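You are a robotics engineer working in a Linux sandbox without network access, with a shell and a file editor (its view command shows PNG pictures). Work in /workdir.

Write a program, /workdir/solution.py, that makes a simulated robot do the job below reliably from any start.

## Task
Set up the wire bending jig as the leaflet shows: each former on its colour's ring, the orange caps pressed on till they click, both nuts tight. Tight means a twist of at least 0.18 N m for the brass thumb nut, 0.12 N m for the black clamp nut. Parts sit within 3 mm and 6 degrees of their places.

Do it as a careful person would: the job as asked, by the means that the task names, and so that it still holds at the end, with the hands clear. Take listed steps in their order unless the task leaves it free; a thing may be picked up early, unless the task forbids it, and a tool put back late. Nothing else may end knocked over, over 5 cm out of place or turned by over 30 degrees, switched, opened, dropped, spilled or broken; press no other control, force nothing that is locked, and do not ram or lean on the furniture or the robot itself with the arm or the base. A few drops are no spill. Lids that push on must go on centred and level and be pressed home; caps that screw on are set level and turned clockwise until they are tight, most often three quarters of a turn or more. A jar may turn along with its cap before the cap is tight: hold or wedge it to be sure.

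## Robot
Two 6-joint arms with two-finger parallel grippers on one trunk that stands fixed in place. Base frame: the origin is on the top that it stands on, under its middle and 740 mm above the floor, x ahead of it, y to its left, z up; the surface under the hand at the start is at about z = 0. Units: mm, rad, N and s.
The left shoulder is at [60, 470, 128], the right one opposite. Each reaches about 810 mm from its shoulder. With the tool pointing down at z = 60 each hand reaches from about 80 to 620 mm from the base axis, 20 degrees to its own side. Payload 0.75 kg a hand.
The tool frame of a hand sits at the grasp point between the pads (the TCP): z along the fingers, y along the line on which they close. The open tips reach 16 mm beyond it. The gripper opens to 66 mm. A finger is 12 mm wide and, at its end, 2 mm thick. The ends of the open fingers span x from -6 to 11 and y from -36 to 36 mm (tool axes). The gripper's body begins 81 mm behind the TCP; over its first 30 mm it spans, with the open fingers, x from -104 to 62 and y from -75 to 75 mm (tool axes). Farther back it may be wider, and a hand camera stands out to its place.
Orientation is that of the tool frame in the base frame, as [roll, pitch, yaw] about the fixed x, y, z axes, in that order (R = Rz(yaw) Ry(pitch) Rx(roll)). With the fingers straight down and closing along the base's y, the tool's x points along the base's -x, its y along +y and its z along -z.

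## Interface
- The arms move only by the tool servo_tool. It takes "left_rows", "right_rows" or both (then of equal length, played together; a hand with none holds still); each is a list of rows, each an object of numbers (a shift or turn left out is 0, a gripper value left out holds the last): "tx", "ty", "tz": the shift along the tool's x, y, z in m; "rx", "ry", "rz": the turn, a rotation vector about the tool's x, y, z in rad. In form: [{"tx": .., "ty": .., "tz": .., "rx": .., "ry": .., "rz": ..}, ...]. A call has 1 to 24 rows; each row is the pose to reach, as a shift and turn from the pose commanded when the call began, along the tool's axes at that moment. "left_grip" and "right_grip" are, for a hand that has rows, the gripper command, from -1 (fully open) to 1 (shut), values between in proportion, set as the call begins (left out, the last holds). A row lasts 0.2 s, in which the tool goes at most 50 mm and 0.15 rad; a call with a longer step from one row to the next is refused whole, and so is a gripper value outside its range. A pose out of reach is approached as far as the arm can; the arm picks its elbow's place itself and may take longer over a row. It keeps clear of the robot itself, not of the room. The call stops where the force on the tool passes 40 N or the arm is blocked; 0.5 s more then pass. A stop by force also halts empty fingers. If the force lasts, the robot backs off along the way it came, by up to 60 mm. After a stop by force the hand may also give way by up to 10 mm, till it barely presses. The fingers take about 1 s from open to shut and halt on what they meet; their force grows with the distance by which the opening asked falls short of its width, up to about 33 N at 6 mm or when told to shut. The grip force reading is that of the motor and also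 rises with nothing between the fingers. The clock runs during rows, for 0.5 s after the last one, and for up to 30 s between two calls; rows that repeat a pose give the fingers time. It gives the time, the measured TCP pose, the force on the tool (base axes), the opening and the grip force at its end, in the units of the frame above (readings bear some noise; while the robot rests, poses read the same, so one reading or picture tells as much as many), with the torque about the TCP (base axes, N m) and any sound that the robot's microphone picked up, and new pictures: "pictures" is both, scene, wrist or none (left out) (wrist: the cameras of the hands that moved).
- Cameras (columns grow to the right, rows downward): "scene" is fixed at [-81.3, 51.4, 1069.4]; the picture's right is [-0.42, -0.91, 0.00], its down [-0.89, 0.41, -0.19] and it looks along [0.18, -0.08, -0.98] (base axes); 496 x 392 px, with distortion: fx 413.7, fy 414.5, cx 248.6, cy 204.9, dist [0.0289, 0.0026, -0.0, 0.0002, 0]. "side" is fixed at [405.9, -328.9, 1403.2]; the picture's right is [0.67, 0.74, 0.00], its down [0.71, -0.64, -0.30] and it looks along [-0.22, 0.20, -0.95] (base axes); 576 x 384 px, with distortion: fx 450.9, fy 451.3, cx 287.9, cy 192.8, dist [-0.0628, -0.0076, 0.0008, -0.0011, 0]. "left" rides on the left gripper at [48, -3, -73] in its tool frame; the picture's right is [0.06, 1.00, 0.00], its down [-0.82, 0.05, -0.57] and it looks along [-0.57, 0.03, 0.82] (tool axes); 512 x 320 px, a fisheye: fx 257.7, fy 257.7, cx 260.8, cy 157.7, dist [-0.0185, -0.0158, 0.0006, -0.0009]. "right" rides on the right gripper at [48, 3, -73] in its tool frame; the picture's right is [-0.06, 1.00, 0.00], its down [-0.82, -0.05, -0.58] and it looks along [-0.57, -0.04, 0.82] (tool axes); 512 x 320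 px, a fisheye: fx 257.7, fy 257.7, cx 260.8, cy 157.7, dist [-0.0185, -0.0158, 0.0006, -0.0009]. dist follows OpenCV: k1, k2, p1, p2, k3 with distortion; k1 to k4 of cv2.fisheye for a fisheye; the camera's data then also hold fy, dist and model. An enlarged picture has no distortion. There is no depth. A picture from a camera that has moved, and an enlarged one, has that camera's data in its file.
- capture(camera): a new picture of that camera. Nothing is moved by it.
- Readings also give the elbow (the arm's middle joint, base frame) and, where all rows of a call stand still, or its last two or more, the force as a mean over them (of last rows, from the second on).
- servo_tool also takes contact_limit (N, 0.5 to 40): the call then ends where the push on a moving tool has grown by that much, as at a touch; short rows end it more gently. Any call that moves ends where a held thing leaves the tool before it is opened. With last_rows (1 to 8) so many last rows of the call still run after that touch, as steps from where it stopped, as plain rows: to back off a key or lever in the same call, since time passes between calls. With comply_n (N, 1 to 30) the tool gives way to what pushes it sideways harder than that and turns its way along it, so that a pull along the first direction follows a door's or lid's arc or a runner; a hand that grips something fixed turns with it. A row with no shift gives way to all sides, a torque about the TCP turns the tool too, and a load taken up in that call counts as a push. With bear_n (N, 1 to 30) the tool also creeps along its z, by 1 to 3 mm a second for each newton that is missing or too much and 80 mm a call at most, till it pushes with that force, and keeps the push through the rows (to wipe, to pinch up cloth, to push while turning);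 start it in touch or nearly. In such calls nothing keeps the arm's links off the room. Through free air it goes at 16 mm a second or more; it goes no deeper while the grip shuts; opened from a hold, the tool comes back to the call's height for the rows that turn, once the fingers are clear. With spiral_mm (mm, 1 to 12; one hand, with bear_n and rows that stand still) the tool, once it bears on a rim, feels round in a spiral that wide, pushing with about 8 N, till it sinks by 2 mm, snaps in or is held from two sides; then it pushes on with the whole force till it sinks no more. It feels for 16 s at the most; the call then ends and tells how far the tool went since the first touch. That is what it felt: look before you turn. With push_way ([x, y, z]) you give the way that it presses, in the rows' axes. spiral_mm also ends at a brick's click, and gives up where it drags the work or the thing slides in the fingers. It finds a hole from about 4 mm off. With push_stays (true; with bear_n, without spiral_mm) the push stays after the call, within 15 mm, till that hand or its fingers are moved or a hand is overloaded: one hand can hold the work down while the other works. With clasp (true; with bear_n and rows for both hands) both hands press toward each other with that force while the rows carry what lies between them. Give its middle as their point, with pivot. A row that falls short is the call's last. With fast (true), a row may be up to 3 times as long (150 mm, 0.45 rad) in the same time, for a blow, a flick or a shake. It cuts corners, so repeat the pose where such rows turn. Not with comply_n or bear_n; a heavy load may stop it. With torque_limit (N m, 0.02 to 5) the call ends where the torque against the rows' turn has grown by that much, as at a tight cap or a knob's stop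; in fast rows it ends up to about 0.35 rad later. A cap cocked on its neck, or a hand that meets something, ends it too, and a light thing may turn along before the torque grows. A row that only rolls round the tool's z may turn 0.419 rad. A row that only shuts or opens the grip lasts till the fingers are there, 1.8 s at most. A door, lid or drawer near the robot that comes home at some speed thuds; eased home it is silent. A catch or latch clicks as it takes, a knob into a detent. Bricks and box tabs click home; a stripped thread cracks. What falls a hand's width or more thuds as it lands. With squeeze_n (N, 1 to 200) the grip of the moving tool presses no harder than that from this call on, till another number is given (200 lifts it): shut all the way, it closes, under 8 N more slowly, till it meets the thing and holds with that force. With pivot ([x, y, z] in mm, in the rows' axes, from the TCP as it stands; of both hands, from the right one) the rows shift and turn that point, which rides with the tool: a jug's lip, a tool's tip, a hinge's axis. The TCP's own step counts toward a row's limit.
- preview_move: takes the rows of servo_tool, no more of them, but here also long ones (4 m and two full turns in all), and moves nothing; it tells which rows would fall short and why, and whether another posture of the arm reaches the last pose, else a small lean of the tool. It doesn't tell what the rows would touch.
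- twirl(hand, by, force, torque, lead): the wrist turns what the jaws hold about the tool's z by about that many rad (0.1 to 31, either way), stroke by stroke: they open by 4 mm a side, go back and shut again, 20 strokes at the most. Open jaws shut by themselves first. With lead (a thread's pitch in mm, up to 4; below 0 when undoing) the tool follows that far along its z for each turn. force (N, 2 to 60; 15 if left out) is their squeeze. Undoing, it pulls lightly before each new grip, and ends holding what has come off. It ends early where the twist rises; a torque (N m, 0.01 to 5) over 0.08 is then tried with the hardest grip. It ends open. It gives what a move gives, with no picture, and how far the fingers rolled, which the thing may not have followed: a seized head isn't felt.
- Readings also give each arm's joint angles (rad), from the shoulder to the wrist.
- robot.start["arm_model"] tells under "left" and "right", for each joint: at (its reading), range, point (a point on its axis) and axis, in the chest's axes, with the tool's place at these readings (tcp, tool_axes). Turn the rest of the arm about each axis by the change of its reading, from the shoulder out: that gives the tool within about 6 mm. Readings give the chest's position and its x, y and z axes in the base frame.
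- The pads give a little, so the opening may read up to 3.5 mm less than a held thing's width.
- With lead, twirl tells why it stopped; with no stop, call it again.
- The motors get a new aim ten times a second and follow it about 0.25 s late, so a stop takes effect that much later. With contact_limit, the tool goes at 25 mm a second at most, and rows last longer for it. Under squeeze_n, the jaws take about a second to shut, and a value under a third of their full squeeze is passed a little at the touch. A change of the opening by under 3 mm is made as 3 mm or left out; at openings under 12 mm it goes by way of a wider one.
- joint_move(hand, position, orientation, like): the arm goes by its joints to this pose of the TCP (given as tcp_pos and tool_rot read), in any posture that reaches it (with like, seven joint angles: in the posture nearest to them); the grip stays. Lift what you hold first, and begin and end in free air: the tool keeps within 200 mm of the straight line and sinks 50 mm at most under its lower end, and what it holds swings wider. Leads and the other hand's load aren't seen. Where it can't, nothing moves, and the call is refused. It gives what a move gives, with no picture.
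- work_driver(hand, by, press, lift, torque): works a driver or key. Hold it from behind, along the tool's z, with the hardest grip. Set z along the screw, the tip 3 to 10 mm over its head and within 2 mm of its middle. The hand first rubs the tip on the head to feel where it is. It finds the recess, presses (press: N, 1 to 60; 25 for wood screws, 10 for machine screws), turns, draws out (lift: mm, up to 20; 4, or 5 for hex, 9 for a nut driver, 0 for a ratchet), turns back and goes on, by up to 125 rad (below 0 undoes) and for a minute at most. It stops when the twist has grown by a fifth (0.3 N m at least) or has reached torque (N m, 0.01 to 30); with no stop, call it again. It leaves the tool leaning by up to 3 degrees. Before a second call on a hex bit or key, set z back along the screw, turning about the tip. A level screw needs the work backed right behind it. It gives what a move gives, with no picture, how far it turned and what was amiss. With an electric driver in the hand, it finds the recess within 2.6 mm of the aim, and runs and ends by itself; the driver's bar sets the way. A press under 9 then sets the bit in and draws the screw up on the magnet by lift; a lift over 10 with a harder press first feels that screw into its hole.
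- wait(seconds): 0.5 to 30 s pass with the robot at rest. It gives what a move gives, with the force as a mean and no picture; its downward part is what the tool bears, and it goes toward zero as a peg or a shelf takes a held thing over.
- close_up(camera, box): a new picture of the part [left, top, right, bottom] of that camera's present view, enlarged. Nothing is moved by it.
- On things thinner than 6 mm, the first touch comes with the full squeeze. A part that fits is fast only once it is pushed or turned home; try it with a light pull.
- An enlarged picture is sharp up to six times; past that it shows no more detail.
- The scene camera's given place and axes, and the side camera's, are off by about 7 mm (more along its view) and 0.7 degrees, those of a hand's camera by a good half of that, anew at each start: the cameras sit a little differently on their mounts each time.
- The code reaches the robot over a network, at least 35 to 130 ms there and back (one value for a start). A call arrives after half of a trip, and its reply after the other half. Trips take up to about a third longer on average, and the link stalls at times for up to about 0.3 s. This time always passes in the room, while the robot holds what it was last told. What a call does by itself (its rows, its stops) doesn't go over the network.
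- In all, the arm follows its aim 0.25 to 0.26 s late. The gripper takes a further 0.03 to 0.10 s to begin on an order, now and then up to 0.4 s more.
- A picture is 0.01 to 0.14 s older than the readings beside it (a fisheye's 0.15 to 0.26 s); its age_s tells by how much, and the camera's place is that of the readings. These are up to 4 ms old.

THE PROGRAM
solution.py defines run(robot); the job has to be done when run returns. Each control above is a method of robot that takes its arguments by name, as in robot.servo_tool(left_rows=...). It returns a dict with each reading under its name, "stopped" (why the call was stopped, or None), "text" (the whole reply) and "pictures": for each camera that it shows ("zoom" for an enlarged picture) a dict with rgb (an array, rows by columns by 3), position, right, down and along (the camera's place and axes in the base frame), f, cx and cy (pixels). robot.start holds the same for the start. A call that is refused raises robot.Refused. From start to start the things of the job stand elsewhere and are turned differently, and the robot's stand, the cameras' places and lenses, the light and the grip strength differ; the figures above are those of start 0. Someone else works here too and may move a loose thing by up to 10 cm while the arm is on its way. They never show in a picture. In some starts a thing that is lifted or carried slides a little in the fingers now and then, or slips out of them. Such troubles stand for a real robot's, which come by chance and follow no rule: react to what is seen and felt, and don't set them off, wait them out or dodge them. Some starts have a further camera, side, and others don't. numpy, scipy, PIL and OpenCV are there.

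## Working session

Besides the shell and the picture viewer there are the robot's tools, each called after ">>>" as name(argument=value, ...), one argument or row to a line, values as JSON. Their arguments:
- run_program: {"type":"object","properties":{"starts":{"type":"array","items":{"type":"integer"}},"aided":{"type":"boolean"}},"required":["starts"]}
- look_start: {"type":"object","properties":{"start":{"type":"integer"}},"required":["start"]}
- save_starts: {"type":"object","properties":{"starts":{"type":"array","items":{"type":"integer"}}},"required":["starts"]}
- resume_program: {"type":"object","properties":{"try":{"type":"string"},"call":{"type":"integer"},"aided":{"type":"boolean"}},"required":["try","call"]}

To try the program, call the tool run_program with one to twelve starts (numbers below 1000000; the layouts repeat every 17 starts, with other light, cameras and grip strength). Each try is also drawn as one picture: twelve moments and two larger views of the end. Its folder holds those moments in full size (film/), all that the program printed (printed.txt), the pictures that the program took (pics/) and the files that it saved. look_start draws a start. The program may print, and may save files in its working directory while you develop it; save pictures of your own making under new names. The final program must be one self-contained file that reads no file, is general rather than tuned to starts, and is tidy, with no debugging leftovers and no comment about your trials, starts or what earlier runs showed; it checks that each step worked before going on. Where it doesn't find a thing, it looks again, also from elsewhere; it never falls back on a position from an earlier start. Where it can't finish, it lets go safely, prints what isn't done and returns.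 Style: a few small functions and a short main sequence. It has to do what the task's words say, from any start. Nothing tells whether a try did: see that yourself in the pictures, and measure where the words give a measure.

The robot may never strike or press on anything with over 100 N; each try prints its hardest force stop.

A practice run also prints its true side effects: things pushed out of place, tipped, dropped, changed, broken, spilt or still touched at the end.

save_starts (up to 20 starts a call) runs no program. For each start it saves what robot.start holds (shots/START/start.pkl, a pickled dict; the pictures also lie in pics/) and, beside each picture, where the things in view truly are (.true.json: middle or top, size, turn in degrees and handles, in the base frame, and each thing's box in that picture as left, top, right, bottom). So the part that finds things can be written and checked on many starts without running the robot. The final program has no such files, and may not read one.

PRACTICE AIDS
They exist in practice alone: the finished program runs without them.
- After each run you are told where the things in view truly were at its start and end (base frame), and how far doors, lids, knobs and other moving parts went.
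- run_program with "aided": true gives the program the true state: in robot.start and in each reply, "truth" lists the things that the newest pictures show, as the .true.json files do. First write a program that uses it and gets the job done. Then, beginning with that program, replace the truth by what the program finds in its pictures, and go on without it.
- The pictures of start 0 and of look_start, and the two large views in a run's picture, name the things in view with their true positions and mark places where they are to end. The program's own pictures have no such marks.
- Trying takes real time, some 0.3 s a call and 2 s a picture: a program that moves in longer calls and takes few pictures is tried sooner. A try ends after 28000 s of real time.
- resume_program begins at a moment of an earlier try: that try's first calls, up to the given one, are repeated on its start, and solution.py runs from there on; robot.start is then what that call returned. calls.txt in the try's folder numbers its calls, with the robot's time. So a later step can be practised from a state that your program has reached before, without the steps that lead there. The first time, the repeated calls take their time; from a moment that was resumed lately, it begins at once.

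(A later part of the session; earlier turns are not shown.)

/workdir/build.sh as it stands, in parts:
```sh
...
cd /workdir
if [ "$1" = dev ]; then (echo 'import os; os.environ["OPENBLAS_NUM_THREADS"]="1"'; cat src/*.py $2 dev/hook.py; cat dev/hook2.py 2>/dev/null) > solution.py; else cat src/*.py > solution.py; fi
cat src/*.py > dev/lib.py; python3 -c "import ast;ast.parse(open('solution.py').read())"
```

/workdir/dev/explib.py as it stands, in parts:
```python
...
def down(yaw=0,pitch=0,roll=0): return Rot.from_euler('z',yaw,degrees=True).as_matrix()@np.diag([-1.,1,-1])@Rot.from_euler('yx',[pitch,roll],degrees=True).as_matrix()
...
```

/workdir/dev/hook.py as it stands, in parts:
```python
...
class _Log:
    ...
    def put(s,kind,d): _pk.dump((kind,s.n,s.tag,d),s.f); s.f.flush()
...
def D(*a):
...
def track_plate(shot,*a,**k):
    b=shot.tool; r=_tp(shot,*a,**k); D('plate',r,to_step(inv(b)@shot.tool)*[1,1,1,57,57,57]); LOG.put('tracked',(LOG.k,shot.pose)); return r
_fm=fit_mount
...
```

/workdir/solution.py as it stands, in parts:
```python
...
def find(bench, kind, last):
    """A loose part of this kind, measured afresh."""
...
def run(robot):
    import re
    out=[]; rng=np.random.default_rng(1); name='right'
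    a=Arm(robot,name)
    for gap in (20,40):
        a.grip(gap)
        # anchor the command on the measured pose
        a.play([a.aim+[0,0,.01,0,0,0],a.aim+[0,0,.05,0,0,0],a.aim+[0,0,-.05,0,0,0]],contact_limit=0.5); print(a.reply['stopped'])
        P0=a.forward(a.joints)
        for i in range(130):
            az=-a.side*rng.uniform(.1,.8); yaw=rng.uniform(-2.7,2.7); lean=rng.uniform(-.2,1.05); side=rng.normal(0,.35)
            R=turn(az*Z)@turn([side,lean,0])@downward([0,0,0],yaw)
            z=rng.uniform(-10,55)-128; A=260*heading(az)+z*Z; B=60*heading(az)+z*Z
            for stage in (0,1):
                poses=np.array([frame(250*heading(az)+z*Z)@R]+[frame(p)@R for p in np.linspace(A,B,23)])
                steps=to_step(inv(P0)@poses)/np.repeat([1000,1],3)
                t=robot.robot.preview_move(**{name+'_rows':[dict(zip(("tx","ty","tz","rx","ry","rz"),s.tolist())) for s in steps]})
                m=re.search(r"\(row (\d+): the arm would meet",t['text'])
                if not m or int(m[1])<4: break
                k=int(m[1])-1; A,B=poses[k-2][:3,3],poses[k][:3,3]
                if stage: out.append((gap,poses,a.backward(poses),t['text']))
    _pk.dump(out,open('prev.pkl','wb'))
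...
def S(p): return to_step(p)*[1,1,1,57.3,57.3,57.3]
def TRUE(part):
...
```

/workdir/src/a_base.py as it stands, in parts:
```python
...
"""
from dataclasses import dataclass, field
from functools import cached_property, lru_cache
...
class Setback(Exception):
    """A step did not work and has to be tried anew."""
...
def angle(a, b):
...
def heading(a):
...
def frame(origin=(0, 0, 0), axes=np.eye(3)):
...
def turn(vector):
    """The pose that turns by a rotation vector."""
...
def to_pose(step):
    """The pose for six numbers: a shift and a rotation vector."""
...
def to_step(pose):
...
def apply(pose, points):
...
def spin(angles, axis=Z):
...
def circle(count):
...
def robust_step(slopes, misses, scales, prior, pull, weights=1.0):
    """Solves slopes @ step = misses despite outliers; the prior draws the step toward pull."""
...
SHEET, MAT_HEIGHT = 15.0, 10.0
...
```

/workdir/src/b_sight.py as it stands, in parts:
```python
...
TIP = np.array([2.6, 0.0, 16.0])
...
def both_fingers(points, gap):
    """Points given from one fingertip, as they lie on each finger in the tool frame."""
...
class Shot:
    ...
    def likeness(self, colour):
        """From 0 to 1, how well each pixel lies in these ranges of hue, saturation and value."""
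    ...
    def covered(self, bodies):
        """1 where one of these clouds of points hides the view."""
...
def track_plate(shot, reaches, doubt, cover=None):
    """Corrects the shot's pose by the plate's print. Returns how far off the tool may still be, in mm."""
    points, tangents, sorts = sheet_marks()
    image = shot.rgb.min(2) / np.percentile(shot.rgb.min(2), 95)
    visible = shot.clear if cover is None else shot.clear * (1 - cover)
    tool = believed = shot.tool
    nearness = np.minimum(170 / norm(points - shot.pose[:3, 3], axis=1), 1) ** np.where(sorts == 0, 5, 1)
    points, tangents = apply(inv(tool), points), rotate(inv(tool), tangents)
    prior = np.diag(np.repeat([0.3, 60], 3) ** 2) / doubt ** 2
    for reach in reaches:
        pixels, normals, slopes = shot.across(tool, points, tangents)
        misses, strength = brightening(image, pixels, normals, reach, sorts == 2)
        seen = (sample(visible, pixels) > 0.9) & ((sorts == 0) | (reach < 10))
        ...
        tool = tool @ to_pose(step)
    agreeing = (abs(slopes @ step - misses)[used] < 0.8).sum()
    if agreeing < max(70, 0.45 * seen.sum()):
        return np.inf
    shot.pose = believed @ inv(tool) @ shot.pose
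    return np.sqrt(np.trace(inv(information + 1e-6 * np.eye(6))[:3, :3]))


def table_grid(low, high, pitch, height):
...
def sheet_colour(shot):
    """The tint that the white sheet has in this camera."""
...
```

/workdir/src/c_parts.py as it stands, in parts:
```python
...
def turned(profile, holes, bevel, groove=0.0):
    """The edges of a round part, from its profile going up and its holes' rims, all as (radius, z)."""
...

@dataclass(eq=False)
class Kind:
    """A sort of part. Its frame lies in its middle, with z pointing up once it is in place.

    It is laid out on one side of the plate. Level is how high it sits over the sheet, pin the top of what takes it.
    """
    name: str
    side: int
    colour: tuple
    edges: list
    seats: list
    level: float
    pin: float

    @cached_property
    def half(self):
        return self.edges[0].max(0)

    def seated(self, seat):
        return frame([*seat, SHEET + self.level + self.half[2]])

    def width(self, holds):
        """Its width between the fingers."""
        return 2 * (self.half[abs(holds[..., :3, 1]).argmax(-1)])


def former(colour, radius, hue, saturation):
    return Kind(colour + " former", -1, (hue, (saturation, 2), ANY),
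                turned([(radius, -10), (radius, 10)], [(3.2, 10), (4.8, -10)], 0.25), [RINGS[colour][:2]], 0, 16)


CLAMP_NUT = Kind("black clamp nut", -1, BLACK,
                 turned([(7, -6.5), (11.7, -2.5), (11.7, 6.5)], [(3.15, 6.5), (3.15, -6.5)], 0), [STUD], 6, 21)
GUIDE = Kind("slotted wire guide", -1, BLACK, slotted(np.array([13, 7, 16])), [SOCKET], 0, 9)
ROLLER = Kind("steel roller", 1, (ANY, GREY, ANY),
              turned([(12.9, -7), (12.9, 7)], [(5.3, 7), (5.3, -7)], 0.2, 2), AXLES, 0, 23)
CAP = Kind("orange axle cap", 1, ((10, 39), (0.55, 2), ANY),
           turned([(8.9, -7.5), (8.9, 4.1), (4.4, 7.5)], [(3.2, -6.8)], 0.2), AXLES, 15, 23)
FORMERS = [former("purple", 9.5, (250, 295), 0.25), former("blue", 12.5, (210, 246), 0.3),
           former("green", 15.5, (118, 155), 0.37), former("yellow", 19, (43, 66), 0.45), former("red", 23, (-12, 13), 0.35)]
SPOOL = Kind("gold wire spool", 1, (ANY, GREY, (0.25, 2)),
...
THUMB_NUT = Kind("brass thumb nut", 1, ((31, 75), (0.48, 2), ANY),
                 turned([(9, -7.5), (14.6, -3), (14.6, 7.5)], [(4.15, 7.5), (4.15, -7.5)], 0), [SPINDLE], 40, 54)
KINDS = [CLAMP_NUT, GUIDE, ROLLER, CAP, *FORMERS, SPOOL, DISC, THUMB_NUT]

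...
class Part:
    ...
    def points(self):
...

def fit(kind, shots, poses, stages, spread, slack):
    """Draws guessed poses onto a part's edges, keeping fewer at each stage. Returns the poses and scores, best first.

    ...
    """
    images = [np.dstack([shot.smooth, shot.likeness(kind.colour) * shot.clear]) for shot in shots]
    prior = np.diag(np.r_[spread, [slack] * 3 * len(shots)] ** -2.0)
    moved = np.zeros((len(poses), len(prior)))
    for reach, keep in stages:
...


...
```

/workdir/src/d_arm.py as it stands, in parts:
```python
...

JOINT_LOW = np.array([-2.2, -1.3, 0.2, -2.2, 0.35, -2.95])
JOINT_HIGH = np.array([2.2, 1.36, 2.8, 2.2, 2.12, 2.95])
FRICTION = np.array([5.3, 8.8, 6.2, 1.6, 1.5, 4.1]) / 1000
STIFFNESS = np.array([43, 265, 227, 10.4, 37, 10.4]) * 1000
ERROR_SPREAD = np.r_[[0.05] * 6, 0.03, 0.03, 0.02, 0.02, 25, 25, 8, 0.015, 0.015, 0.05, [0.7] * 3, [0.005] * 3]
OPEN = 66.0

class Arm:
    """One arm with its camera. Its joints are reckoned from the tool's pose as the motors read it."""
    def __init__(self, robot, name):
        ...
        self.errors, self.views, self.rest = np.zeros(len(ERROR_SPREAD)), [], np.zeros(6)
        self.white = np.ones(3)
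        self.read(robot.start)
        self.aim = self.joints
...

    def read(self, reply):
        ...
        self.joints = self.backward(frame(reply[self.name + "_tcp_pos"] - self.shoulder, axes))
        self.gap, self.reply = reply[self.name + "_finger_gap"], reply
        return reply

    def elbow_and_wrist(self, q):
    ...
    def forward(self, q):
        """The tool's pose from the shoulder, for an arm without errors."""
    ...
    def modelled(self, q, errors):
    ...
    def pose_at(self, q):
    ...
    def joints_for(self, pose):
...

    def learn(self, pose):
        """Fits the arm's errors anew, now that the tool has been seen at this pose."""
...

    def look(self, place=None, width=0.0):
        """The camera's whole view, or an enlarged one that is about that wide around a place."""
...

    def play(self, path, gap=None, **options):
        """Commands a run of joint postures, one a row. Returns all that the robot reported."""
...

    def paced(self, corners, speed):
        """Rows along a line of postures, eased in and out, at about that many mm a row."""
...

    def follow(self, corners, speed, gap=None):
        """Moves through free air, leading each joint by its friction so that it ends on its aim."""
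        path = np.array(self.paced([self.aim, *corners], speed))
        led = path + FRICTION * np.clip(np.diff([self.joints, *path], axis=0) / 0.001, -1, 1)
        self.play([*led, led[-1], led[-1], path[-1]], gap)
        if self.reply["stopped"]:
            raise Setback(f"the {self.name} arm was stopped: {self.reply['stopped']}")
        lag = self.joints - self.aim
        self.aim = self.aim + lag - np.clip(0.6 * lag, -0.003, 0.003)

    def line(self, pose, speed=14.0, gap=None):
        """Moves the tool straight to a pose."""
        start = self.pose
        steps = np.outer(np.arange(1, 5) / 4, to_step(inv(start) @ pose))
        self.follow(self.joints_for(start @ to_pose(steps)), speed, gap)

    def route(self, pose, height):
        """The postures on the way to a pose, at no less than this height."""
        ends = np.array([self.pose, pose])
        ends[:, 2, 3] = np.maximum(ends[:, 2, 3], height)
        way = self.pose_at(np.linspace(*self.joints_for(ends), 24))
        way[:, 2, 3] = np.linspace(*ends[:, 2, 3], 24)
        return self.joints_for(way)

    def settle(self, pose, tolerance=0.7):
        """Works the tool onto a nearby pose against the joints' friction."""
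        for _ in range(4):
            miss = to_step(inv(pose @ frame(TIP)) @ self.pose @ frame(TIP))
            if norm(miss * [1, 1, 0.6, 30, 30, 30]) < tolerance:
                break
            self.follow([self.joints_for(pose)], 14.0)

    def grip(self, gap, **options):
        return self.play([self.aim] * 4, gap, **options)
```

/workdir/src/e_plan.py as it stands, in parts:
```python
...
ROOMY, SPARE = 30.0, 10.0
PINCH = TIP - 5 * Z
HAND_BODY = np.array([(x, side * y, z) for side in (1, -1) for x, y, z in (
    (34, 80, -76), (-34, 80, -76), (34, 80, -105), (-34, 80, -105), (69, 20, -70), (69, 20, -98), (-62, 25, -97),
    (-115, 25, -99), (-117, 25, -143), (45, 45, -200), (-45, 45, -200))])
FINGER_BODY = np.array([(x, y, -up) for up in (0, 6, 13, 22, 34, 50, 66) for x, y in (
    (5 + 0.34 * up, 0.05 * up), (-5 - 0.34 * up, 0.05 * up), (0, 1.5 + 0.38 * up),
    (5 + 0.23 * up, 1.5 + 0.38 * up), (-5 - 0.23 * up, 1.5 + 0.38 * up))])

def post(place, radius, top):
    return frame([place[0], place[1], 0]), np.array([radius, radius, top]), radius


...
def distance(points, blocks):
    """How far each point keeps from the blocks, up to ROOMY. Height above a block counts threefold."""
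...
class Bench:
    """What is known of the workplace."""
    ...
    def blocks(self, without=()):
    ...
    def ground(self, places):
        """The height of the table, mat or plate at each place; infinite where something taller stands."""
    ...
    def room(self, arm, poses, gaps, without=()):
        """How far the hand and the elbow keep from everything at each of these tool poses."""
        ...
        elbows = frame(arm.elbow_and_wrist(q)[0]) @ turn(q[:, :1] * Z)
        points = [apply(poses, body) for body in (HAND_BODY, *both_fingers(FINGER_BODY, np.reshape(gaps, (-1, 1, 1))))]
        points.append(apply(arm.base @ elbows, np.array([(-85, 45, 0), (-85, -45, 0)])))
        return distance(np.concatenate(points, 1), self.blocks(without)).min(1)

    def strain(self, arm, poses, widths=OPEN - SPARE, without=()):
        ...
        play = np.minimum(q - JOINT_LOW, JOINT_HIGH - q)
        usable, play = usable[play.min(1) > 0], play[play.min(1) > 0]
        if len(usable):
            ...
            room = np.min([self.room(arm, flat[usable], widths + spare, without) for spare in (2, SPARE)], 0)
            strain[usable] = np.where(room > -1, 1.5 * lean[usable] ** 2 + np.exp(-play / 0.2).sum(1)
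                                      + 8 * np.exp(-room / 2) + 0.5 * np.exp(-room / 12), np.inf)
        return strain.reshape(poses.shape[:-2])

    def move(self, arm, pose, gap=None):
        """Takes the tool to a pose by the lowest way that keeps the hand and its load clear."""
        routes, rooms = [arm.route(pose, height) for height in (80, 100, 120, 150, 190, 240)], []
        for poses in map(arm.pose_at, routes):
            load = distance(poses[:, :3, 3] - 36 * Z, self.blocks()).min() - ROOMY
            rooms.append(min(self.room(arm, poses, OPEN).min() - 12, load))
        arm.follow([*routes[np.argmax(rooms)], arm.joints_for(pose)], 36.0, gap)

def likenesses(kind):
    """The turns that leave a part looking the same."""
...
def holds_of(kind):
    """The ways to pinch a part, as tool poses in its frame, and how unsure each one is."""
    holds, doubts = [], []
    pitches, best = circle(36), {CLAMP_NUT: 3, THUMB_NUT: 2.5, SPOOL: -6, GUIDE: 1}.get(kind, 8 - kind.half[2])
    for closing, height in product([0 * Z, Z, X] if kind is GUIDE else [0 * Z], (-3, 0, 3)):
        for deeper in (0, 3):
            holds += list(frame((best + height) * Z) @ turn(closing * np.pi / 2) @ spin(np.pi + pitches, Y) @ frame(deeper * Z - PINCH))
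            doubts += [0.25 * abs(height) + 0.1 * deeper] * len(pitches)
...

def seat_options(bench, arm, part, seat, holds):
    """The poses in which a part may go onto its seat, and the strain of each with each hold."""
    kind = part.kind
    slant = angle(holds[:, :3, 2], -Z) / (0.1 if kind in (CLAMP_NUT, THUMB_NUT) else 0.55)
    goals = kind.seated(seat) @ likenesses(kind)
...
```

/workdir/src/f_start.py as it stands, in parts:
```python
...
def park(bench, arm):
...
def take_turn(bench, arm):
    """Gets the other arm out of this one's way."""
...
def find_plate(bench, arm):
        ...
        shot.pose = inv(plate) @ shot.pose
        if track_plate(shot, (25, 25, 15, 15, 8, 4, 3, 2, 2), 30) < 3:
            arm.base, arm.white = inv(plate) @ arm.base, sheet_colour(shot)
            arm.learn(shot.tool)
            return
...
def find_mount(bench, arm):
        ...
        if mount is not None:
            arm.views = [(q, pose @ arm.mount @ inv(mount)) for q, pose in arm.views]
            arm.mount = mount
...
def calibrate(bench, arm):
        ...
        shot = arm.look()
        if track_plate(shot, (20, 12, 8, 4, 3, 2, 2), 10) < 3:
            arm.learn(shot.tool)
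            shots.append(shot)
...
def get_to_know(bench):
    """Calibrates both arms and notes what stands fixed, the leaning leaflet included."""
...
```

```bash
cd /workdir && python3 - <<'E'
import re
def sub(fn,a,b,n=1):
    s=open(fn).read(); assert s.count(a)>=1,(fn,a); open(fn,'w').write(s.replace(a,b))
# --- sight
f='src/b_sight.py'
sub(f,'''Corrects the shot's pose by the plate's print. Returns how far off the tool may still be, in mm."""''','''Corrects the shot's pose by the plate's print. Returns the covariance of the tool's pose, or None."""''')
sub(f,'''    if agreeing < max(70, 0.45 * seen.sum()):
        return np.inf
    shot.pose = believed @ inv(tool) @ shot.pose
    return np.sqrt(np.trace(inv(information + 1e-6 * np.eye(6))[:3, :3]))''','''    if agreeing < max(70, 0.45 * seen.sum()):
        return None
    shot.pose = believed @ inv(tool) @ shot.pose
    return 0.5 ** 2 * inv(information + 1e-6 * np.eye(6))''')
# --- parts
f='src/c_parts.py'
sub(f,"turned([(7, -6.5), (11.7, -2.5), (11.7, 6.5)], [(3.15, 6.5), (3.15, -6.5)], 0)","turned([(8, -7.5), (12.1, -5), (12.1, 7.5)], [(3.2, 7.5), (3.2, -7.5)], 0)")
sub(f,"turned([(12.9, -7), (12.9, 7)], [(5.3, 7), (5.3, -7)], 0.2, 2)","turned([(12.4, -7), (13, -6), (13, 6), (12.4, 7)], [(5.25, 7), (5.25, -7)], 0, 2)")
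sub(f,"SHEET + self.level + self.half[2]])","SHEET + 0.6 + self.level + self.half[2]])")
sub(f,"def fit(kind, shots, poses, stages, spread, slack):","def fit(kind, shots, poses, stages, spread, slack, lenience=0.0):")
sub(f,"shot.likeness(kind.colour) * shot.clear]) for shot in shots]\n    prior","np.maximum(shot.likeness(kind.colour), lenience) * shot.clear]) for shot in shots]\n    prior")
# --- arm
f='src/d_arm.py'
sub(f,"[-2.2, -1.3, 0.2,","[-2.2, -0.8, 0.2,")
sub(f,"        self.white = np.ones(3)\n","        self.white, self.heard = np.ones(3), \"\"\n")
sub(f,'''reply[self.name + "_finger_gap"], reply
''','''reply[self.name + "_finger_gap"], reply
        self.heard += reply.get("heard", "")
''')
s=open(f).read()
a=s.index("    def learn("); b=s.index("    def look(")
s=s[:a]+'''    def learn(self, pose, covariance):
        """Fits the arm's errors anew, now that the tool has been seen at this pose."""
        self.views.append((self.joints, pose, inv(np.linalg.cholesky(covariance + UNMODELLED))))
        q, seen, weights = map(np.array, zip(*self.views[:12], *self.views[12:][-40:]))
        nudges = np.vstack([0 * ERROR_SPREAD, 1e-3 * np.diag(ERROR_SPREAD)])
        for _ in range(3 if len(q) < 6 else 1):
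            misses = to_step(inv(self.modelled(q, (self.errors + nudges)[:, None])) @ seen)
            misses = (weights @ misses[..., None]).reshape(len(nudges), -1)
            step, _ = robust_step((misses[0] - misses[1:]).T / 1e-3, misses[0], (1e3, 6, 6), np.eye(len(ERROR_SPREAD)),
                                  -self.errors / ERROR_SPREAD)
            self.errors = self.errors + step * ERROR_SPREAD
        miss = to_step(inv(self.modelled(self.joints, self.errors)) @ pose)
        self.rest = UNMODELLED @ np.linalg.solve(covariance + UNMODELLED, miss)

'''+s[b:]
a=s.index("    def play("); b=s.index("    def paced(")
s=s[:a]+'''    def rows(self, postures):
        steps = to_step(inv(self.forward(self.aim)) @ self.forward(np.array(postures))) / np.repeat([1000, 1], 3)
        return {self.name + "_rows": [dict(zip(("tx", "ty", "tz", "rx", "ry", "rz"), step)) for step in steps.tolist()]}

    def play(self, path, gap=None):
        """Commands a run of joint postures, one a row."""
        grip = {} if gap is None else {self.name + "_grip": float(np.clip(1 - 2 * gap / OPEN, -1, 1))}
        for postures in np.array_split(path, -(-len(path) // 24)):
            stopped = self.read(self.robot.servo_tool(**self.rows(postures), **grip))["stopped"]
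            self.aim = self.joints if stopped else postures[-1]
            if stopped:
                raise Setback(f"the {self.name} arm was {stopped}")

'''+s[b:]
a=s.index("    def follow(")
s=s[:a]+'''    def follow(self, corners, speed, gap=None):
        """Moves along a line of postures, leading each joint by its friction so that it ends on its aim."""
        path = np.array(self.paced([self.joints, *corners], speed))
        led = path + FRICTION * np.clip(np.diff([self.joints, *path], axis=0) / 0.001, -1, 1)
        self.play([*led, led[-1], led[-1], path[-1]], gap)

    def anchor(self):
        """In free air, takes what the joints lag behind their aim for an offset of the command."""
        self.aim = self.joints - np.clip(0.7 * (self.joints - self.aim), -0.004, 0.004)

    def line(self, pose, speed=14.0):
        """Moves the tool straight to a pose; where it is held up, it pushes with about 1 N for each mm."""
        start = self.pose
        steps = np.outer(np.arange(1, 5) / 4, to_step(inv(start) @ pose))
        self.follow(self.joints_for(start @ to_pose(steps)), speed)

    def route(self, pose, height):
        """The postures on the way to a pose, at no less than this height."""
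        ends = np.array([self.pose, pose])
        ends[:, 2, 3] = np.maximum(ends[:, 2, 3], height)
        way = self.pose_at(np.linspace(*self.joints_for(ends), 22))
        way[:, 2, 3] = np.linspace(*ends[:, 2, 3], 22)
        return self.joints_for(way)

    def allows(self, above, pose):
        """Whether the robot lets the tool come down to these two poses, near as they may be to its own body."""
        postures = [*self.route(above, 150)[::3], *self.joints_for(np.array([above, pose]))]
        short = self.robot.preview_move(**self.rows(postures)).get(self.name + " hand would fall short", "")
        return all(int(row) < len(postures) - 1 for row in re.findall(r"\\d+", short.split("(")[0]))

    def miss(self, pose):
        """How far the fingertips are from where this pose has them."""
        return apply(self.pose, TIP) - apply(pose, TIP)

    def settle(self, pose, tolerance):
        """Works the tool onto a pose against the joints' friction. Returns whether it got near."""
        for _ in range(6):
            if norm(self.miss(pose) * [1, 1, 0.5]) < tolerance or norm(self.miss(pose)) > 5:
                break
            self.anchor()
            self.line(pose)
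        return norm(self.miss(pose)) < 3

    def grip(self, gap):
        self.play([self.joints] * 4, gap)

'''
s=s.replace("STIFFNESS = np.array([43, 265, 227, 10.4, 37, 10.4]) * 1000\n","").replace("OPEN = 66.0","UNMODELLED = np.diag(np.repeat([0.45, 0.0025], 3) ** 2)\nOPEN = 66.0")
open(f,'w').write(s)
sub('src/a_base.py','from dataclasses','import re\nfrom dataclasses')
# --- start
f='src/f_start.py'
sub(f,'''        if track_plate(shot, (25, 25, 15, 15, 8, 4, 3, 2, 2), 30) < 3:
            arm.base, arm.white = inv(plate) @ arm.base, sheet_colour(shot)
            arm.learn(shot.tool)''','''        covariance = track_plate(shot, (25, 25, 15, 15, 8, 4, 3, 2, 2), 30)
        if covariance is not None:
            arm.base, arm.white = inv(plate) @ arm.base, sheet_colour(shot)
            arm.learn(shot.tool, covariance)''')
sub(f,"[(q, pose @ arm.mount @ inv(mount)) for q, pose in arm.views]","[(q, pose @ arm.mount @ inv(mount), weights) for q, pose, weights in arm.views]")
sub(f,'''        if track_plate(shot, (20, 12, 8, 4, 3, 2, 2), 10) < 3:
            arm.learn(shot.tool)''','''        covariance = track_plate(shot, (20, 12, 8, 4, 3, 2, 2)[2 * (len(shots) > 2):], 10)
        if covariance is not None:
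            arm.learn(shot.tool, covariance)''')
sub('dev/hook.py',"D('plate',r,to_step","D('plate',None if r is None else np.sqrt(np.trace(r[:3,:3])),to_step")
# --- plan
f='src/e_plan.py'
sub(f,'''        points = [apply(poses, body) for body in (HAND_BODY, *both_fingers(FINGER_BODY, np.reshape(gaps, (-1, 1, 1))))]
        points.append(apply(arm.base @ elbows, np.array([(-85, 45, 0), (-85, -45, 0)])))
        return distance(np.concatenate(points, 1), self.blocks(without)).min(1)''','''        points = np.hstack([hand_points(poses, gaps), apply(arm.base @ elbows, ELBOW_BODY)])
        return distance(points, self.blocks(without)).min(1)''')
sub(f,'''

def post(''','''ELBOW_BODY = np.array([(-85, 45, 0), (-85, -45, 0)])


def hand_points(poses, gaps):
    fingers = both_fingers(FINGER_BODY, np.reshape(gaps, (-1, 1, 1)))
    return np.hstack([apply(poses, body) for body in (HAND_BODY, *fingers)])


def own_room(arm, q, gaps):
    """About how far the hand keeps from the zone round its arm's foot that the robot keeps it out of."""
    return norm((hand_points(arm.forward(q), gaps) + 72 * Z) * [1, 1, 1.6], axis=-1).min(1) - 116


def post(''')
sub(f,"usable, play = usable[play.min(1) > 0], play[play.min(1) > 0]","usable, q, play = (column[play.min(1) > 0] for column in (usable, q, play))")
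sub(f,'''            strain[usable] = np.where(room > -1, 1.5 * lean[usable] ** 2 + np.exp(-play / 0.2).sum(1)
                                      + 8 * np.exp(-room / 2) + 0.5 * np.exp(-room / 12), np.inf)''','''            own = own_room(arm, q, widths + SPARE)
            crowding = 8 * np.exp(-room / 2) + 0.5 * np.exp(-room / 12) + 3 * np.exp(-own / 9)
            posture = 1.5 * lean[usable] ** 2 + np.exp(-play / 0.2).sum(1)
            strain[usable] = np.where((room > -1) & (own > -20), crowding + posture, np.inf)''')
sub(f,'''        for poses in map(arm.pose_at, routes):
            load = distance(poses[:, :3, 3] - 36 * Z, self.blocks()).min() - ROOMY
            rooms.append(min(self.room(arm, poses, OPEN).min() - 12, load))
        arm.follow([*routes[np.argmax(rooms)], arm.joints_for(pose)], 36.0, gap)''','''        for route, poses in zip(routes, map(arm.pose_at, routes)):
            load = distance(poses[:, :3, 3] - 36 * Z, self.blocks()).min() - ROOMY
            rooms.append(min(self.room(arm, poses, OPEN).min() - 12, own_room(arm, route, OPEN).min() - 15, load))
        arm.follow([*routes[np.argmax(rooms)], arm.joints_for(pose)], 36.0, gap)
        arm.anchor()''')
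sub(f,"@ frame(deeper * Z - PINCH))","@ frame(deeper * Z - PINCH * [kind not in NUTS, 1, 1]))")
sub(f,"CLAMP_NUT: 3,","CLAMP_NUT: 2,")
sub(f,"kind in (CLAMP_NUT, THUMB_NUT)","kind in NUTS")
sub('src/c_parts.py',"KINDS = [","NUTS = {CLAMP_NUT: 0.12, THUMB_NUT: 0.18}\nKINDS = [")
s=open(f).read(); a=s.index("def seat_options(")
s=s[:a]+'''@dataclass
class Journey:
    """The ways to get a part to its seat: straight there, or by putting it down and taking it anew."""
    bench: Bench
    part: Part
    seat: tuple

    def to_seat(self, arm, holds):
        """The poses in which the part may go onto its seat, and the strain of each with each hold."""
        kind = self.part.kind
        slant = angle(holds[:, :3, 2], -Z) / (0.06 if kind in NUTS else 0.55)
        goals, steep = kind.seated(self.seat) @ likenesses(kind), holds[slant < 1]
        strain = np.full((len(goals), len(holds)), np.inf)
        if len(steep):
            lifts = frame(np.outer([0, kind.pin - kind.level + 15], Z))[:, None, None]
            strain[:, slant < 1] = self.bench.strain(arm, lifts @ goals[:, None] @ steep, kind.width(steep), [self.part]).max(0)
        return goals, strain + 4 * slant ** 2

    @cached_property
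    def rests(self):
        """Poses on free ground in which the part can be put down, upright or on its side, each both ways round."""
        bench, part = self.bench, self.part
        grid = table_grid((-135, -400), (150, 401), 15, 0).reshape(-1, 3)
        heights = bench.ground(grid[:, None] + (norm(part.kind.half) + 8) * heading(circle(8)))
        level = (heights == heights[:, :1]).all(1) & (heights[:, 0] < SHEET)
        grid = grid[level] + heights[level, :1] * Z
        rooms = distance(grid[:, None] + 11 * Z + 40 * heading(circle(8)), bench.blocks([part])).mean(1)
        rooms += 2 * distance(grid + 10 * Z, bench.blocks([part]))
        reaches = np.array([norm((grid - arm.foot)[:, :2], axis=1) for arm in bench.arms])
        handy = 0.1 * abs(reaches.min(0) - 330) + 0.03 * norm(grid - part.place, axis=1)
        spots = grid[[np.argmax(rooms - handy), np.argmax(rooms - 0.3 * reaches.max(0))]]
        turns = np.concatenate([spin(circle(12)), spin(circle(12)) @ turn(np.pi / 2 * (X if part.kind is GUIDE else Y))])
        rests = np.concatenate([frame(spot + depth(part.kind, turns)[:, None] * Z) @ turns for spot in spots])
        return rests[:, None] @ spin(circle(2))

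    def to_rest(self, arm, holds):
        return self.bench.strain(arm, self.rests[:, :, None] @ holds, self.part.kind.width(holds), [self.part])

    @cached_property
    def onward(self):
        """For each resting place, the least strain of getting the part from there to its seat."""
        holds, doubts = holds_of(self.part.kind)
        seating = np.array([self.to_seat(arm, holds)[1].min(0) for arm in self.bench.arms])
        resting = np.array([self.to_rest(arm, holds).min(1) for arm in self.bench.arms])
        onward = np.full(len(self.rests), np.inf)
        for _ in range(3):
            held = np.minimum(seating, (resting + onward[:, None]).min(1))
            onward = 3 + (resting + held[:, None] + doubts).min((0, 2))
        return onward

    def options(self, starts):
        """For each start of (arm, holds, strain so far): where the part may go, and the strain with each hold."""
        direct = [self.to_seat(arm, holds) for arm, holds, _ in starts]
        least = min((strain + so_far).min() for (_, strain), (_, _, so_far) in zip(direct, starts))
        if least < 5 + min(np.min(so_far) for _, _, so_far in starts):
            return direct
        return [(np.vstack([goals, *self.rests]), np.vstack([strain, *self.to_rest(arm, holds) + self.onward[:, None, None]]))
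                for (goals, strain), (arm, holds, _) in zip(direct, starts)]

    def grasps(self, failed):
        """The arms, holds and poses of the part for picking it up, best first and unlike the failed tool poses."""
        kind, arms, (holds, doubts) = self.part.kind, self.bench.arms, holds_of(self.part.kind)
        poses = self.part.pose @ likenesses(kind)
        tools = poses[:, None] @ holds
        for tool in failed:
            doubts = doubts + 2 * np.exp(-3 * ((tools - tool)[..., :3, :3] ** 2).sum((-1, -2)))
        starts = [(arm, holds, self.bench.strain(arm, tools, kind.width(holds), [self.part]) + doubts) for arm in arms]
        options = self.options([(arm, holds, strain.min(0)) for arm, _, strain in starts])
        totals = np.array([strain + onward.min(0) for (_, _, strain), (_, onward) in zip(starts, options)])
        best = np.argsort(totals, None)[:min(np.isfinite(totals).sum(), 150)]
        return [(arms[a], holds[h], poses[p]) for a, p, h in zip(*np.unravel_index(best, totals.shape))]

    def goal(self, arm, hold):
        """Where to put the part, held so."""
        (goals, strain), = self.options([(arm, hold[None], 0)])
        if np.isinf(strain.min()):
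            raise Setback(f"the {self.part.kind.name} cannot be put down as it is held")
        return goals[strain.argmin()]

'''
open(f,'w').write(s)
E
cat > src/h_job.py <<'E'

# ---------------------------------------------------------------- handling

FINE = ((4, 12), (2.5, 6), (1.8, 3), (1.2, 1), (0.9, 1), (0.7, 1))
PECKS = 0.6 * np.sqrt(np.arange(9))[:, None] * heading(2.4 * np.arange(9))


def resight(arm, part, spread):
    """The part's pose as the arm sees it from where it is, and how well it matches."""
    shot = arm.look(part.place, 2 * norm(part.kind.half) + 30)
    (pose,), (score,) = fit(part.kind, [shot], part.pose[None], FINE[:4], [*spread, 0.003, 0.003, 0.03], 0.01, 0.2)
    return pose, score


def approach(bench, journey, failed):
    """Brings open fingers over the part, for the best grasp that the robot allows. Returns the arm and the hold."""
    part = journey.part
    for i,(arm, hold, pose) in enumerate(journey.grasps(failed)):
        above, gap = pose @ hold @ frame(-(part.kind.half[2] + 18) * Z), part.kind.width(hold) + SPARE
        if abs(arm.gap - gap) > 3:
            arm.grip(gap)
        if arm.allows(above, pose @ hold):
            D('grasp',i,arm.name,'strain',bench.strain(arm,(pose@hold)[None],gap-SPARE,[part])[0],'lean',np.degrees(angle((pose@hold)[:3,2],-Z)),'slant',np.degrees(angle(hold[:3,2],-Z)),'own',own_room(arm,arm.joints_for(pose@hold)[None],gap)[0])
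            bench.move(take_turn(bench, arm), above)
            part.pose = pose
            return arm, hold
    raise Setback(f"no way was found to take the {part.kind.name}")


def pick_up(bench, arm, part, hold):
    """Closes the fingers on the part and lifts it."""
    pose, score = resight(arm, part, (3, 3, 1.5))
    D('pregrasp',score,(pose-part.pose)[:3,3])
    if score < 0.18:
        raise Setback(f"the {part.kind.name} is no longer where it was")
    part.pose = pose
    arm.line(pose @ hold, 9)
    if not arm.settle(pose @ hold, 0.9):
        raise Setback(f"the fingers did not get round the {part.kind.name}")
    arm.grip(0)
    D('gripped',arm.gap,part.kind.width(hold),S(inv(pose@hold)@arm.pose))
    if not -4.5 < arm.gap - part.kind.width(hold) < 2.5:
        raise Setback(f"the fingers missed the {part.kind.name}")
    arm.line(frame(30 * Z) @ arm.pose)


def measure_hold(arm, kind, hold):
    """How the part truly sits in the fingers: about as before, unless it shows clearly to have slid."""
    held = inv(hold)
    shot = arm.look(apply(arm.pose, held[:3, 3]), 2 * norm(kind.half) + 25)
    shot.pose = shot.mount
    slips = np.array([frame(PINCH + [x, 0, z]) @ turn(tilt * Y) @ frame(-PINCH)
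                      for x, z, tilt in product((0, -4, 4), (0, -4, 4), (0, -0.3, 0.3))])
    (firm,), (score,) = fit(kind, [shot], held[None], FINE[1:], [1, 0.3, 1, 0.004, 0.004, 0.004], 0.01, 0.4)
    (slid,), (rival,) = fit(kind, [shot], slips @ held, FINE, [3, 0.3, 3, 0.01, 0.2, 0.01], 0.01, 0.4)
    D('hold',score,(firm-held)[:3,3],'slid',rival,(slid-held)[:3,3],S(slid@hold)[4]); LOG.put('held',(LOG.k,kind.name,slid if rival > 1.15 * score else firm,held))
    if max(score, rival) < 0.1:
        raise Setback(f"the {kind.name} was not seen in the fingers")
    return inv(slid if rival > 1.15 * score else firm)


def sight_plate(bench, arm, held):
    """Has the arm learn from a view of the plate where it is now."""
    shot = arm.look()
    covariance = track_plate(shot, (6, 4, 3, 2, 2), 1.5, shot.covered([part.points for part in (*bench.parts, held)]))
    if covariance is not None:
        arm.learn(shot.tool, covariance)


def sink(arm, target):
    """Lowers the tool in short steps till it has this pose or is held up. Returns the height that is left."""
    height, before = arm.miss(target)[2], np.inf
    while 1 < height < before - 1.5:
        arm.line(frame(max(height - 6, -1.5) * Z) @ target, 4)
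        height, before = arm.miss(target)[2], height
        D('  sink',arm.miss(target),arm.reply[arm.name+'_ft_force'],arm.gap)
    return height


def thread(arm, target):
    """Feels the part down its pin, trying a little to the side wherever it meets a rim."""
    for shift, next_shift in zip(PECKS, PECKS[1:]):
        height = sink(arm, frame(shift) @ target)
        if height < 4:
            return
        arm.line(frame(shift + (height + 3) * Z) @ target)
        arm.settle(frame(next_shift + (height + 2.5) * Z) @ target, 0.45)
    raise Setback("it would not go down")


def press(arm, target):
    """Pushes a cap on till it clicks."""
    for depth in (3, 6, 9, 12, 15):
        if "snap" not in arm.heard:
            arm.line(frame(-depth * Z) @ target, 4)
            D('  press',depth,arm.miss(target),arm.reply[arm.name+'_ft_force'])
    if "snap" not in arm.heard:
        raise Setback("the cap did not click")


def screw(arm, part, hold):
    kind=part.kind; goal=part.pose
    sink(arm, goal @ hold)
    arm.grip(0)
    arm.look(goal[:3,3],70)
    for i in range(8):
        r=arm.read(arm.robot.twirl(hand=arm.name,by=12.6,force=15,torque=1.4*NUTS[kind],lead=1.25)); arm.aim=arm.joints
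        D('twirled',(arm.pose-goal@hold)[:3,3],arm.gap,arm.joints,arm.reply[arm.name+'_moment'])
        part.pose=frame((arm.pose-goal@hold)[2,3]*Z)@goal
        p,s=resight(arm,part,(1,1,5)); D('nut at',(p-goal)[:3,3],s)
        if 'twist' in r['text'] and i>0: break
    part.pose=goal


def let_go(arm):
    arm.grip(min(arm.gap + SPARE + 2, OPEN))
    arm.line(frame(35 * Z) @ arm.pose)


def deliver(bench, journey, arm, hold):
    """Carries the part to its seat, or to where it is to be taken anew, and sets it down."""
    part, kind = journey.part, journey.part.kind
    hold = measure_hold(arm, kind, hold)
    goal = journey.goal(arm, hold)
    seats = np.allclose(goal[:2, 3], journey.seat)
    D('goal',goal[:3,3],goal[:3,2],'lean',np.degrees(angle((goal@hold)[:3,2],-Z)),'strain',bench.strain(arm,(goal@hold)[None],kind.width(hold),[part])[0])
    hover = frame((kind.pin - kind.level + 3 if seats else 5) * Z) @ goal
    bench.move(arm, frame(7 * Z) @ hover @ hold)
    hold = measure_hold(arm, kind, hold)
    if seats:
        sight_plate(bench, arm, Part(kind, arm.pose @ inv(hold)))
    arm.line(hover @ hold, 4)
    n=LOG.n
    arm.settle(hover @ hold, 0.45 if seats else 2)
    D('hover',arm.miss(hover@hold),LOG.n-n)
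    part.pose, arm.heard = goal, ""
    if not seats:
        sink(arm, goal @ hold)
    elif kind in NUTS:
        screw(arm, part, hold)
    else:
        thread(arm, goal @ hold)
        if kind is CAP:
            press(arm, goal @ hold)
    let_go(arm)
    pose, score = resight(arm, part, (1, 1, 3))
    D('after',score,(pose-goal)[:3,3]); TRUE(part)
    part.placed = seats


def fit_part(bench, kind, seat):
    last, failed = None, []
    for _ in range(5):
        arm = None
        try:
            part = find(bench, kind, last); TRUE(part)
            last, journey = part.place, Journey(bench, part, seat)
            arm, hold = approach(bench, journey, failed)
            failed.append(arm.pose)
            pick_up(bench, arm, part, hold)
            deliver(bench, journey, arm, hold)
            failed.pop()
            if part.placed:
                return
        except Setback as setback:
            D('SETBACK',setback); print(kind.name,str(setback)[:60])
            if arm:
                last = arm.pose[:3, 3]
                let_go(arm)
            if len(failed)>1 or not arm: return


def run(robot):
    bench = Bench([Arm(robot, "left"), Arm(robot, "right")])
    get_to_know(bench)
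    for kind in ORDER:
        for seat in kind.seats:
            robot.tag=kind.name; D('=====',kind.name)
            fit_part(bench, kind, seat)
    for arm in bench.arms:
        park(bench, arm)
ORDER=KINDS
E
echo 'ORDER=[CLAMP_NUT,SPOOL,DISC,THUMB_NUT]' > dev/x.py; ./build.sh dev dev/x.py; python3 -m pyflakes solution.py 2>/dev/null | head; cat dev/t11.py
```

```text
from logs import *; from lib import *; import time
np.set_printoptions(precision=1,suppress=True,linewidth=220)
fits=pickle.load(open('fits.pkl','rb')); K={k.name:k for k in KINDS}
for n in SET:
    st,sh,B=offline_bench(n); t0=time.time()
    B.parts=[Part(K[f[2]],f[3].copy()) for f in fits if f[0]==n and not f[7]]; out=[]
    for k in KINDS:
        for seat,part in zip(k.seats,[p for p in B.parts if p.kind is k]):
          tilt=round(np.degrees(angle(part.pose[:3,2],Z))); o=''
          for it in range(4):
            holds,doubts=holds_of(k); poses=part.pose@likenesses(k)
            st_={a:B.strain(a,poses[:,None]@holds,k.width(holds),[part])+doubts for a in B.arms}
            try: arm,i,goal,seats=plan(B,part,seat,[(a,holds,s.min(0)) for a,s in st_.items()])
            except Setback as e: o+='FAIL'; break
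            P=poses[st_[arm][:,i].argmin()]@holds[i]; c=st_[arm][:,i].min(); c2=B.strain(arm,(goal@holds[i])[None],k.width(holds[i]),[part])[0]
            if c>2.5 or c2>2.5 or not seats or it: o+=f" {arm.name[0]} h{i//36} pick{np.degrees(angle(P[:3,2],-Z)):.0f}/{c:.1f} put{np.degrees(angle((goal@holds[i])[:3,2],-Z)):.0f}/{c2:.1f}"+('' if seats else f"@{goal[0,3]:.0f},{goal[1,3]:.0f}")
            part.pose=goal
            if seats: break
          if o: out.append(f'{k.name[:6]}({tilt}){o}')
    print(n,round(time.time()-t0),' | '.join(out))
```

>>> run_program(
  starts=[0,3,6],
  aided=true,
)

```text
start 0: the program ran to its end; ended at 710 s after 227 calls; force stops 0; side effects: none; picture: runs/012_start0/film.png
truly, at the start (base frame, mm): wire jig plate middle [230.0, -5.0, 35.0], turned -90.0 degrees; gold wire spool middle [370.0, 379.0, 22.0], turned -62.0 degrees; brown brake disc middle [296.0, 397.0, 15.0], turned -146.0 degrees; steel roller middle [234.0, 417.0, 12.0], turned 124.0 degrees; steel roller middle [167.0, 393.0, 7.0], turned 76.0 degrees; steel roller middle [262.0, 245.0, 17.0], turned -90.0 degrees; red former middle [347.0, -226.0, 20.0], turned 59.0 degrees; yellow former middle [381.0, -357.0, 10.0], turned 42.0 degrees; green former middle [341.0, -288.0, 20.0], turned -15.0 degrees; blue former middle [217.0, -427.0, 15.0], turned -29.0 degrees; purple former middle [320.0, -338.0, 20.0], turned -136.0 degrees; slotted wire guide middle [209.0, -282.0, 26.0], turned 2.0 degrees; brass thumb nut middle [376.0, 249.0, 8.0], turned 53.0 degrees; orange axle cap middle [376.0, 191.0, 8.0], turned 57.0 degrees; orange axle cap middle [316.0, 207.0, 18.0], turned -76.0 degrees; orange axle cap middle [210.0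, 245.0, 18.0], turned -90.0 degrees
truly, at the end (base frame, mm): wire jig plate middle [230.0, -5.0, 35.0], turned -90.0 degrees; gold wire spool middle [258.0, 126.0, 31.0], turned -117.0 degrees; brown brake disc middle [257.0, 125.0, 51.0], turned 101.0 degrees; steel roller middle [234.0, 417.0, 12.0], turned 124.0 degrees; steel roller middle [167.0, 393.0, 7.0], turned 76.0 degrees; steel roller middle [262.0, 245.0, 17.0], turned -90.0 degrees; red former middle [347.0, -226.0, 20.0], turned 59.0 degrees; yellow former middle [381.0, -357.0, 10.0], turned 42.0 degrees; green former middle [341.0, -288.0, 20.0], turned -15.0 degrees; blue former middle [217.0, -427.0, 15.0], turned -29.0 degrees; purple former middle [320.0, -338.0, 20.0], turned -136.0 degrees; slotted wire guide middle [209.0, -282.0, 26.0], turned 2.0 degrees; brass thumb nut middle [258.0, 125.0, 70.0], turned 12.0 degrees; orange axle cap middle [376.0, 191.0, 8.0], turned 57.0 degrees; orange axle cap middle [316.0, 207.0, 18.0], turned -76.0 degrees; orange axle cap middle [210.0, 245.0, 18.0], turned -90.0 degrees
real 439 cpu 20 pics 80

start 3: the program ran to its end; ended at 865 s after 273 calls; force stops 0; side effects: none; picture: runs/012_start3/film.png
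truly, at the start (base frame, mm): wire jig plate middle [280.0, -105.0, 35.0], turned -90.0 degrees; gold wire spool middle [368.0, 263.0, 25.0], turned -90.0 degrees; brown brake disc middle [224.0, 315.0, 11.0], turned -130.0 degrees; steel roller middle [293.0, 326.0, 7.0], turned -62.0 degrees; steel roller middle [387.0, 325.0, 7.0], turned 65.0 degrees; steel roller middle [312.0, 145.0, 17.0], turned -90.0 degrees; red former middle [370.0, -353.0, 20.0], turned -90.0 degrees; yellow former middle [245.0, -537.0, 10.0], turned 108.0 degrees; green former middle [341.0, -527.0, 16.0], turned 10.0 degrees; blue former middle [429.0, -329.0, 10.0], turned -107.0 degrees; purple former middle [357.0, -439.0, 20.0], turned 59.0 degrees; slotted wire guide middle [260.0, -380.0, 26.0], turned 0.0 degrees; brass thumb nut middle [431.0, 259.0, 8.0], turned 177.0 degrees; orange axle cap middle [260.0, 265.0, 18.0], turned -90.0 degrees; orange axle cap middle [407.0, 208.0, 18.0], turned -129.0 degrees; orange axle cap middle [431.0, 149.0, 8.0], turned 175.0 degrees
truly, at the end (base frame, mm): wire jig plate middle [280.0, -105.0, 35.0], turned -90.0 degrees; gold wire spool middle [308.0, 25.0, 31.0], turned -96.0 degrees; brown brake disc middle [224.0, 315.0, 11.0], turned -130.0 degrees; steel roller middle [293.0, 326.0, 7.0], turned -62.0 degrees; steel roller middle [387.0, 325.0, 7.0], turned 65.0 degrees; steel roller middle [312.0, 145.0, 17.0], turned -90.0 degrees; red former middle [370.0, -353.0, 20.0], turned -90.0 degrees; yellow former middle [245.0, -537.0, 10.0], turned 108.0 degrees; green former middle [341.0, -527.0, 16.0], turned 10.0 degrees; blue former middle [429.0, -329.0, 10.0], turned -107.0 degrees; purple former middle [357.0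, -439.0, 20.0], turned 59.0 degrees; slotted wire guide middle [260.0, -380.0, 26.0], turned 0.0 degrees; brass thumb nut middle [308.0, 25.0, 70.0], turned -18.0 degrees; orange axle cap middle [260.0, 265.0, 18.0], turned -90.0 degrees; orange axle cap middle [407.0, 208.0, 18.0], turned -129.0 degrees; orange axle cap middle [431.0, 149.0, 8.0], turned 175.0 degrees
  return _methods._mean(a, axis=axis, dtype=dtype,
  ret = ret.dtype.type(ret / rcount)
brown brake disc no brown brake disc was found
real 507 cpu 26 pics 106

start 6: the program ran to its end; ended at 889 s after 263 calls; force stops 0; side effects: none; picture: runs/012_start6/film.png
truly, at the start (base frame, mm): wire jig plate middle [330.0, -5.0, 35.0], turned -90.0 degrees; gold wire spool middle [443.0, 365.0, 25.0], turned 114.0 degrees; brown brake disc middle [472.0, 226.0, 11.0], turned -109.0 degrees; steel roller middle [287.0, 417.0, 12.0], turned 47.0 degrees; steel roller middle [468.0, 279.0, 13.0], turned -177.0 degrees; steel roller middle [362.0, 245.0, 17.0], turned -90.0 degrees; red former middle [408.0, -253.0, 20.0], turned -94.0 degrees; yellow former middle [299.0, -417.0, 17.0], turned 166.0 degrees; green former middle [399.0, -405.0, 20.0], turned -119.0 degrees; blue former middle [453.0, -428.0, 10.0], turned 135.0 degrees; purple former middle [474.0, -257.0, 10.0], turned -1.0 degrees; slotted wire guide middle [297.0, -273.0, 26.0], turned -4.0 degrees; brass thumb nut middle [420.0, 237.0, 18.0], turned -90.0 degrees; orange axle cap middle [384.0, 421.0, 8.0], turned 24.0 degrees; orange axle cap middle [339.0, 422.0, 8.0], turned 88.0 degrees; orange axle cap middle [310.0, 245.0, 18.0], turned -90.0 degrees
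truly, at the end (base frame, mm): wire jig plate middle [330.0, -5.0, 35.0], turned -90.0 degrees; gold wire spool middle [358.0, 126.0, 31.0], turned -9.0 degrees; brown brake disc middle [357.0, 125.0, 51.0], turned -51.0 degrees; steel roller middle [287.0, 417.0, 12.0], turned 47.0 degrees; steel roller middle [468.0, 279.0, 13.0], turned -177.0 degrees; steel roller middle [362.0, 245.0, 17.0], turned -90.0 degrees; red former middle [408.0, -253.0, 20.0], turned -94.0 degrees; yellow former middle [299.0, -417.0, 17.0], turned 166.0 degrees; green former middle [399.0, -405.0, 20.0], turned -119.0 degrees; blue former middle [453.0, -428.0, 10.0], turned 135.0 degrees; purple former middle [474.0, -257.0, 10.0], turned -1.0 degrees; slotted wire guide middle [297.0, -273.0, 26.0], turned -4.0 degrees; brass thumb nut middle [358.0, 125.0, 71.0], turned 173.0 degrees; orange axle cap middle [384.0, 421.0, 8.0], turned 24.0 degrees; orange axle cap middle [339.0, 422.0, 8.0], turned 88.0 degrees; orange axle cap middle [310.0, 245.0, 18.0], turned -90.0 degrees
brown brake disc the fingers did not get round the brown brake disc
real 500 cpu 22 pics 89
```

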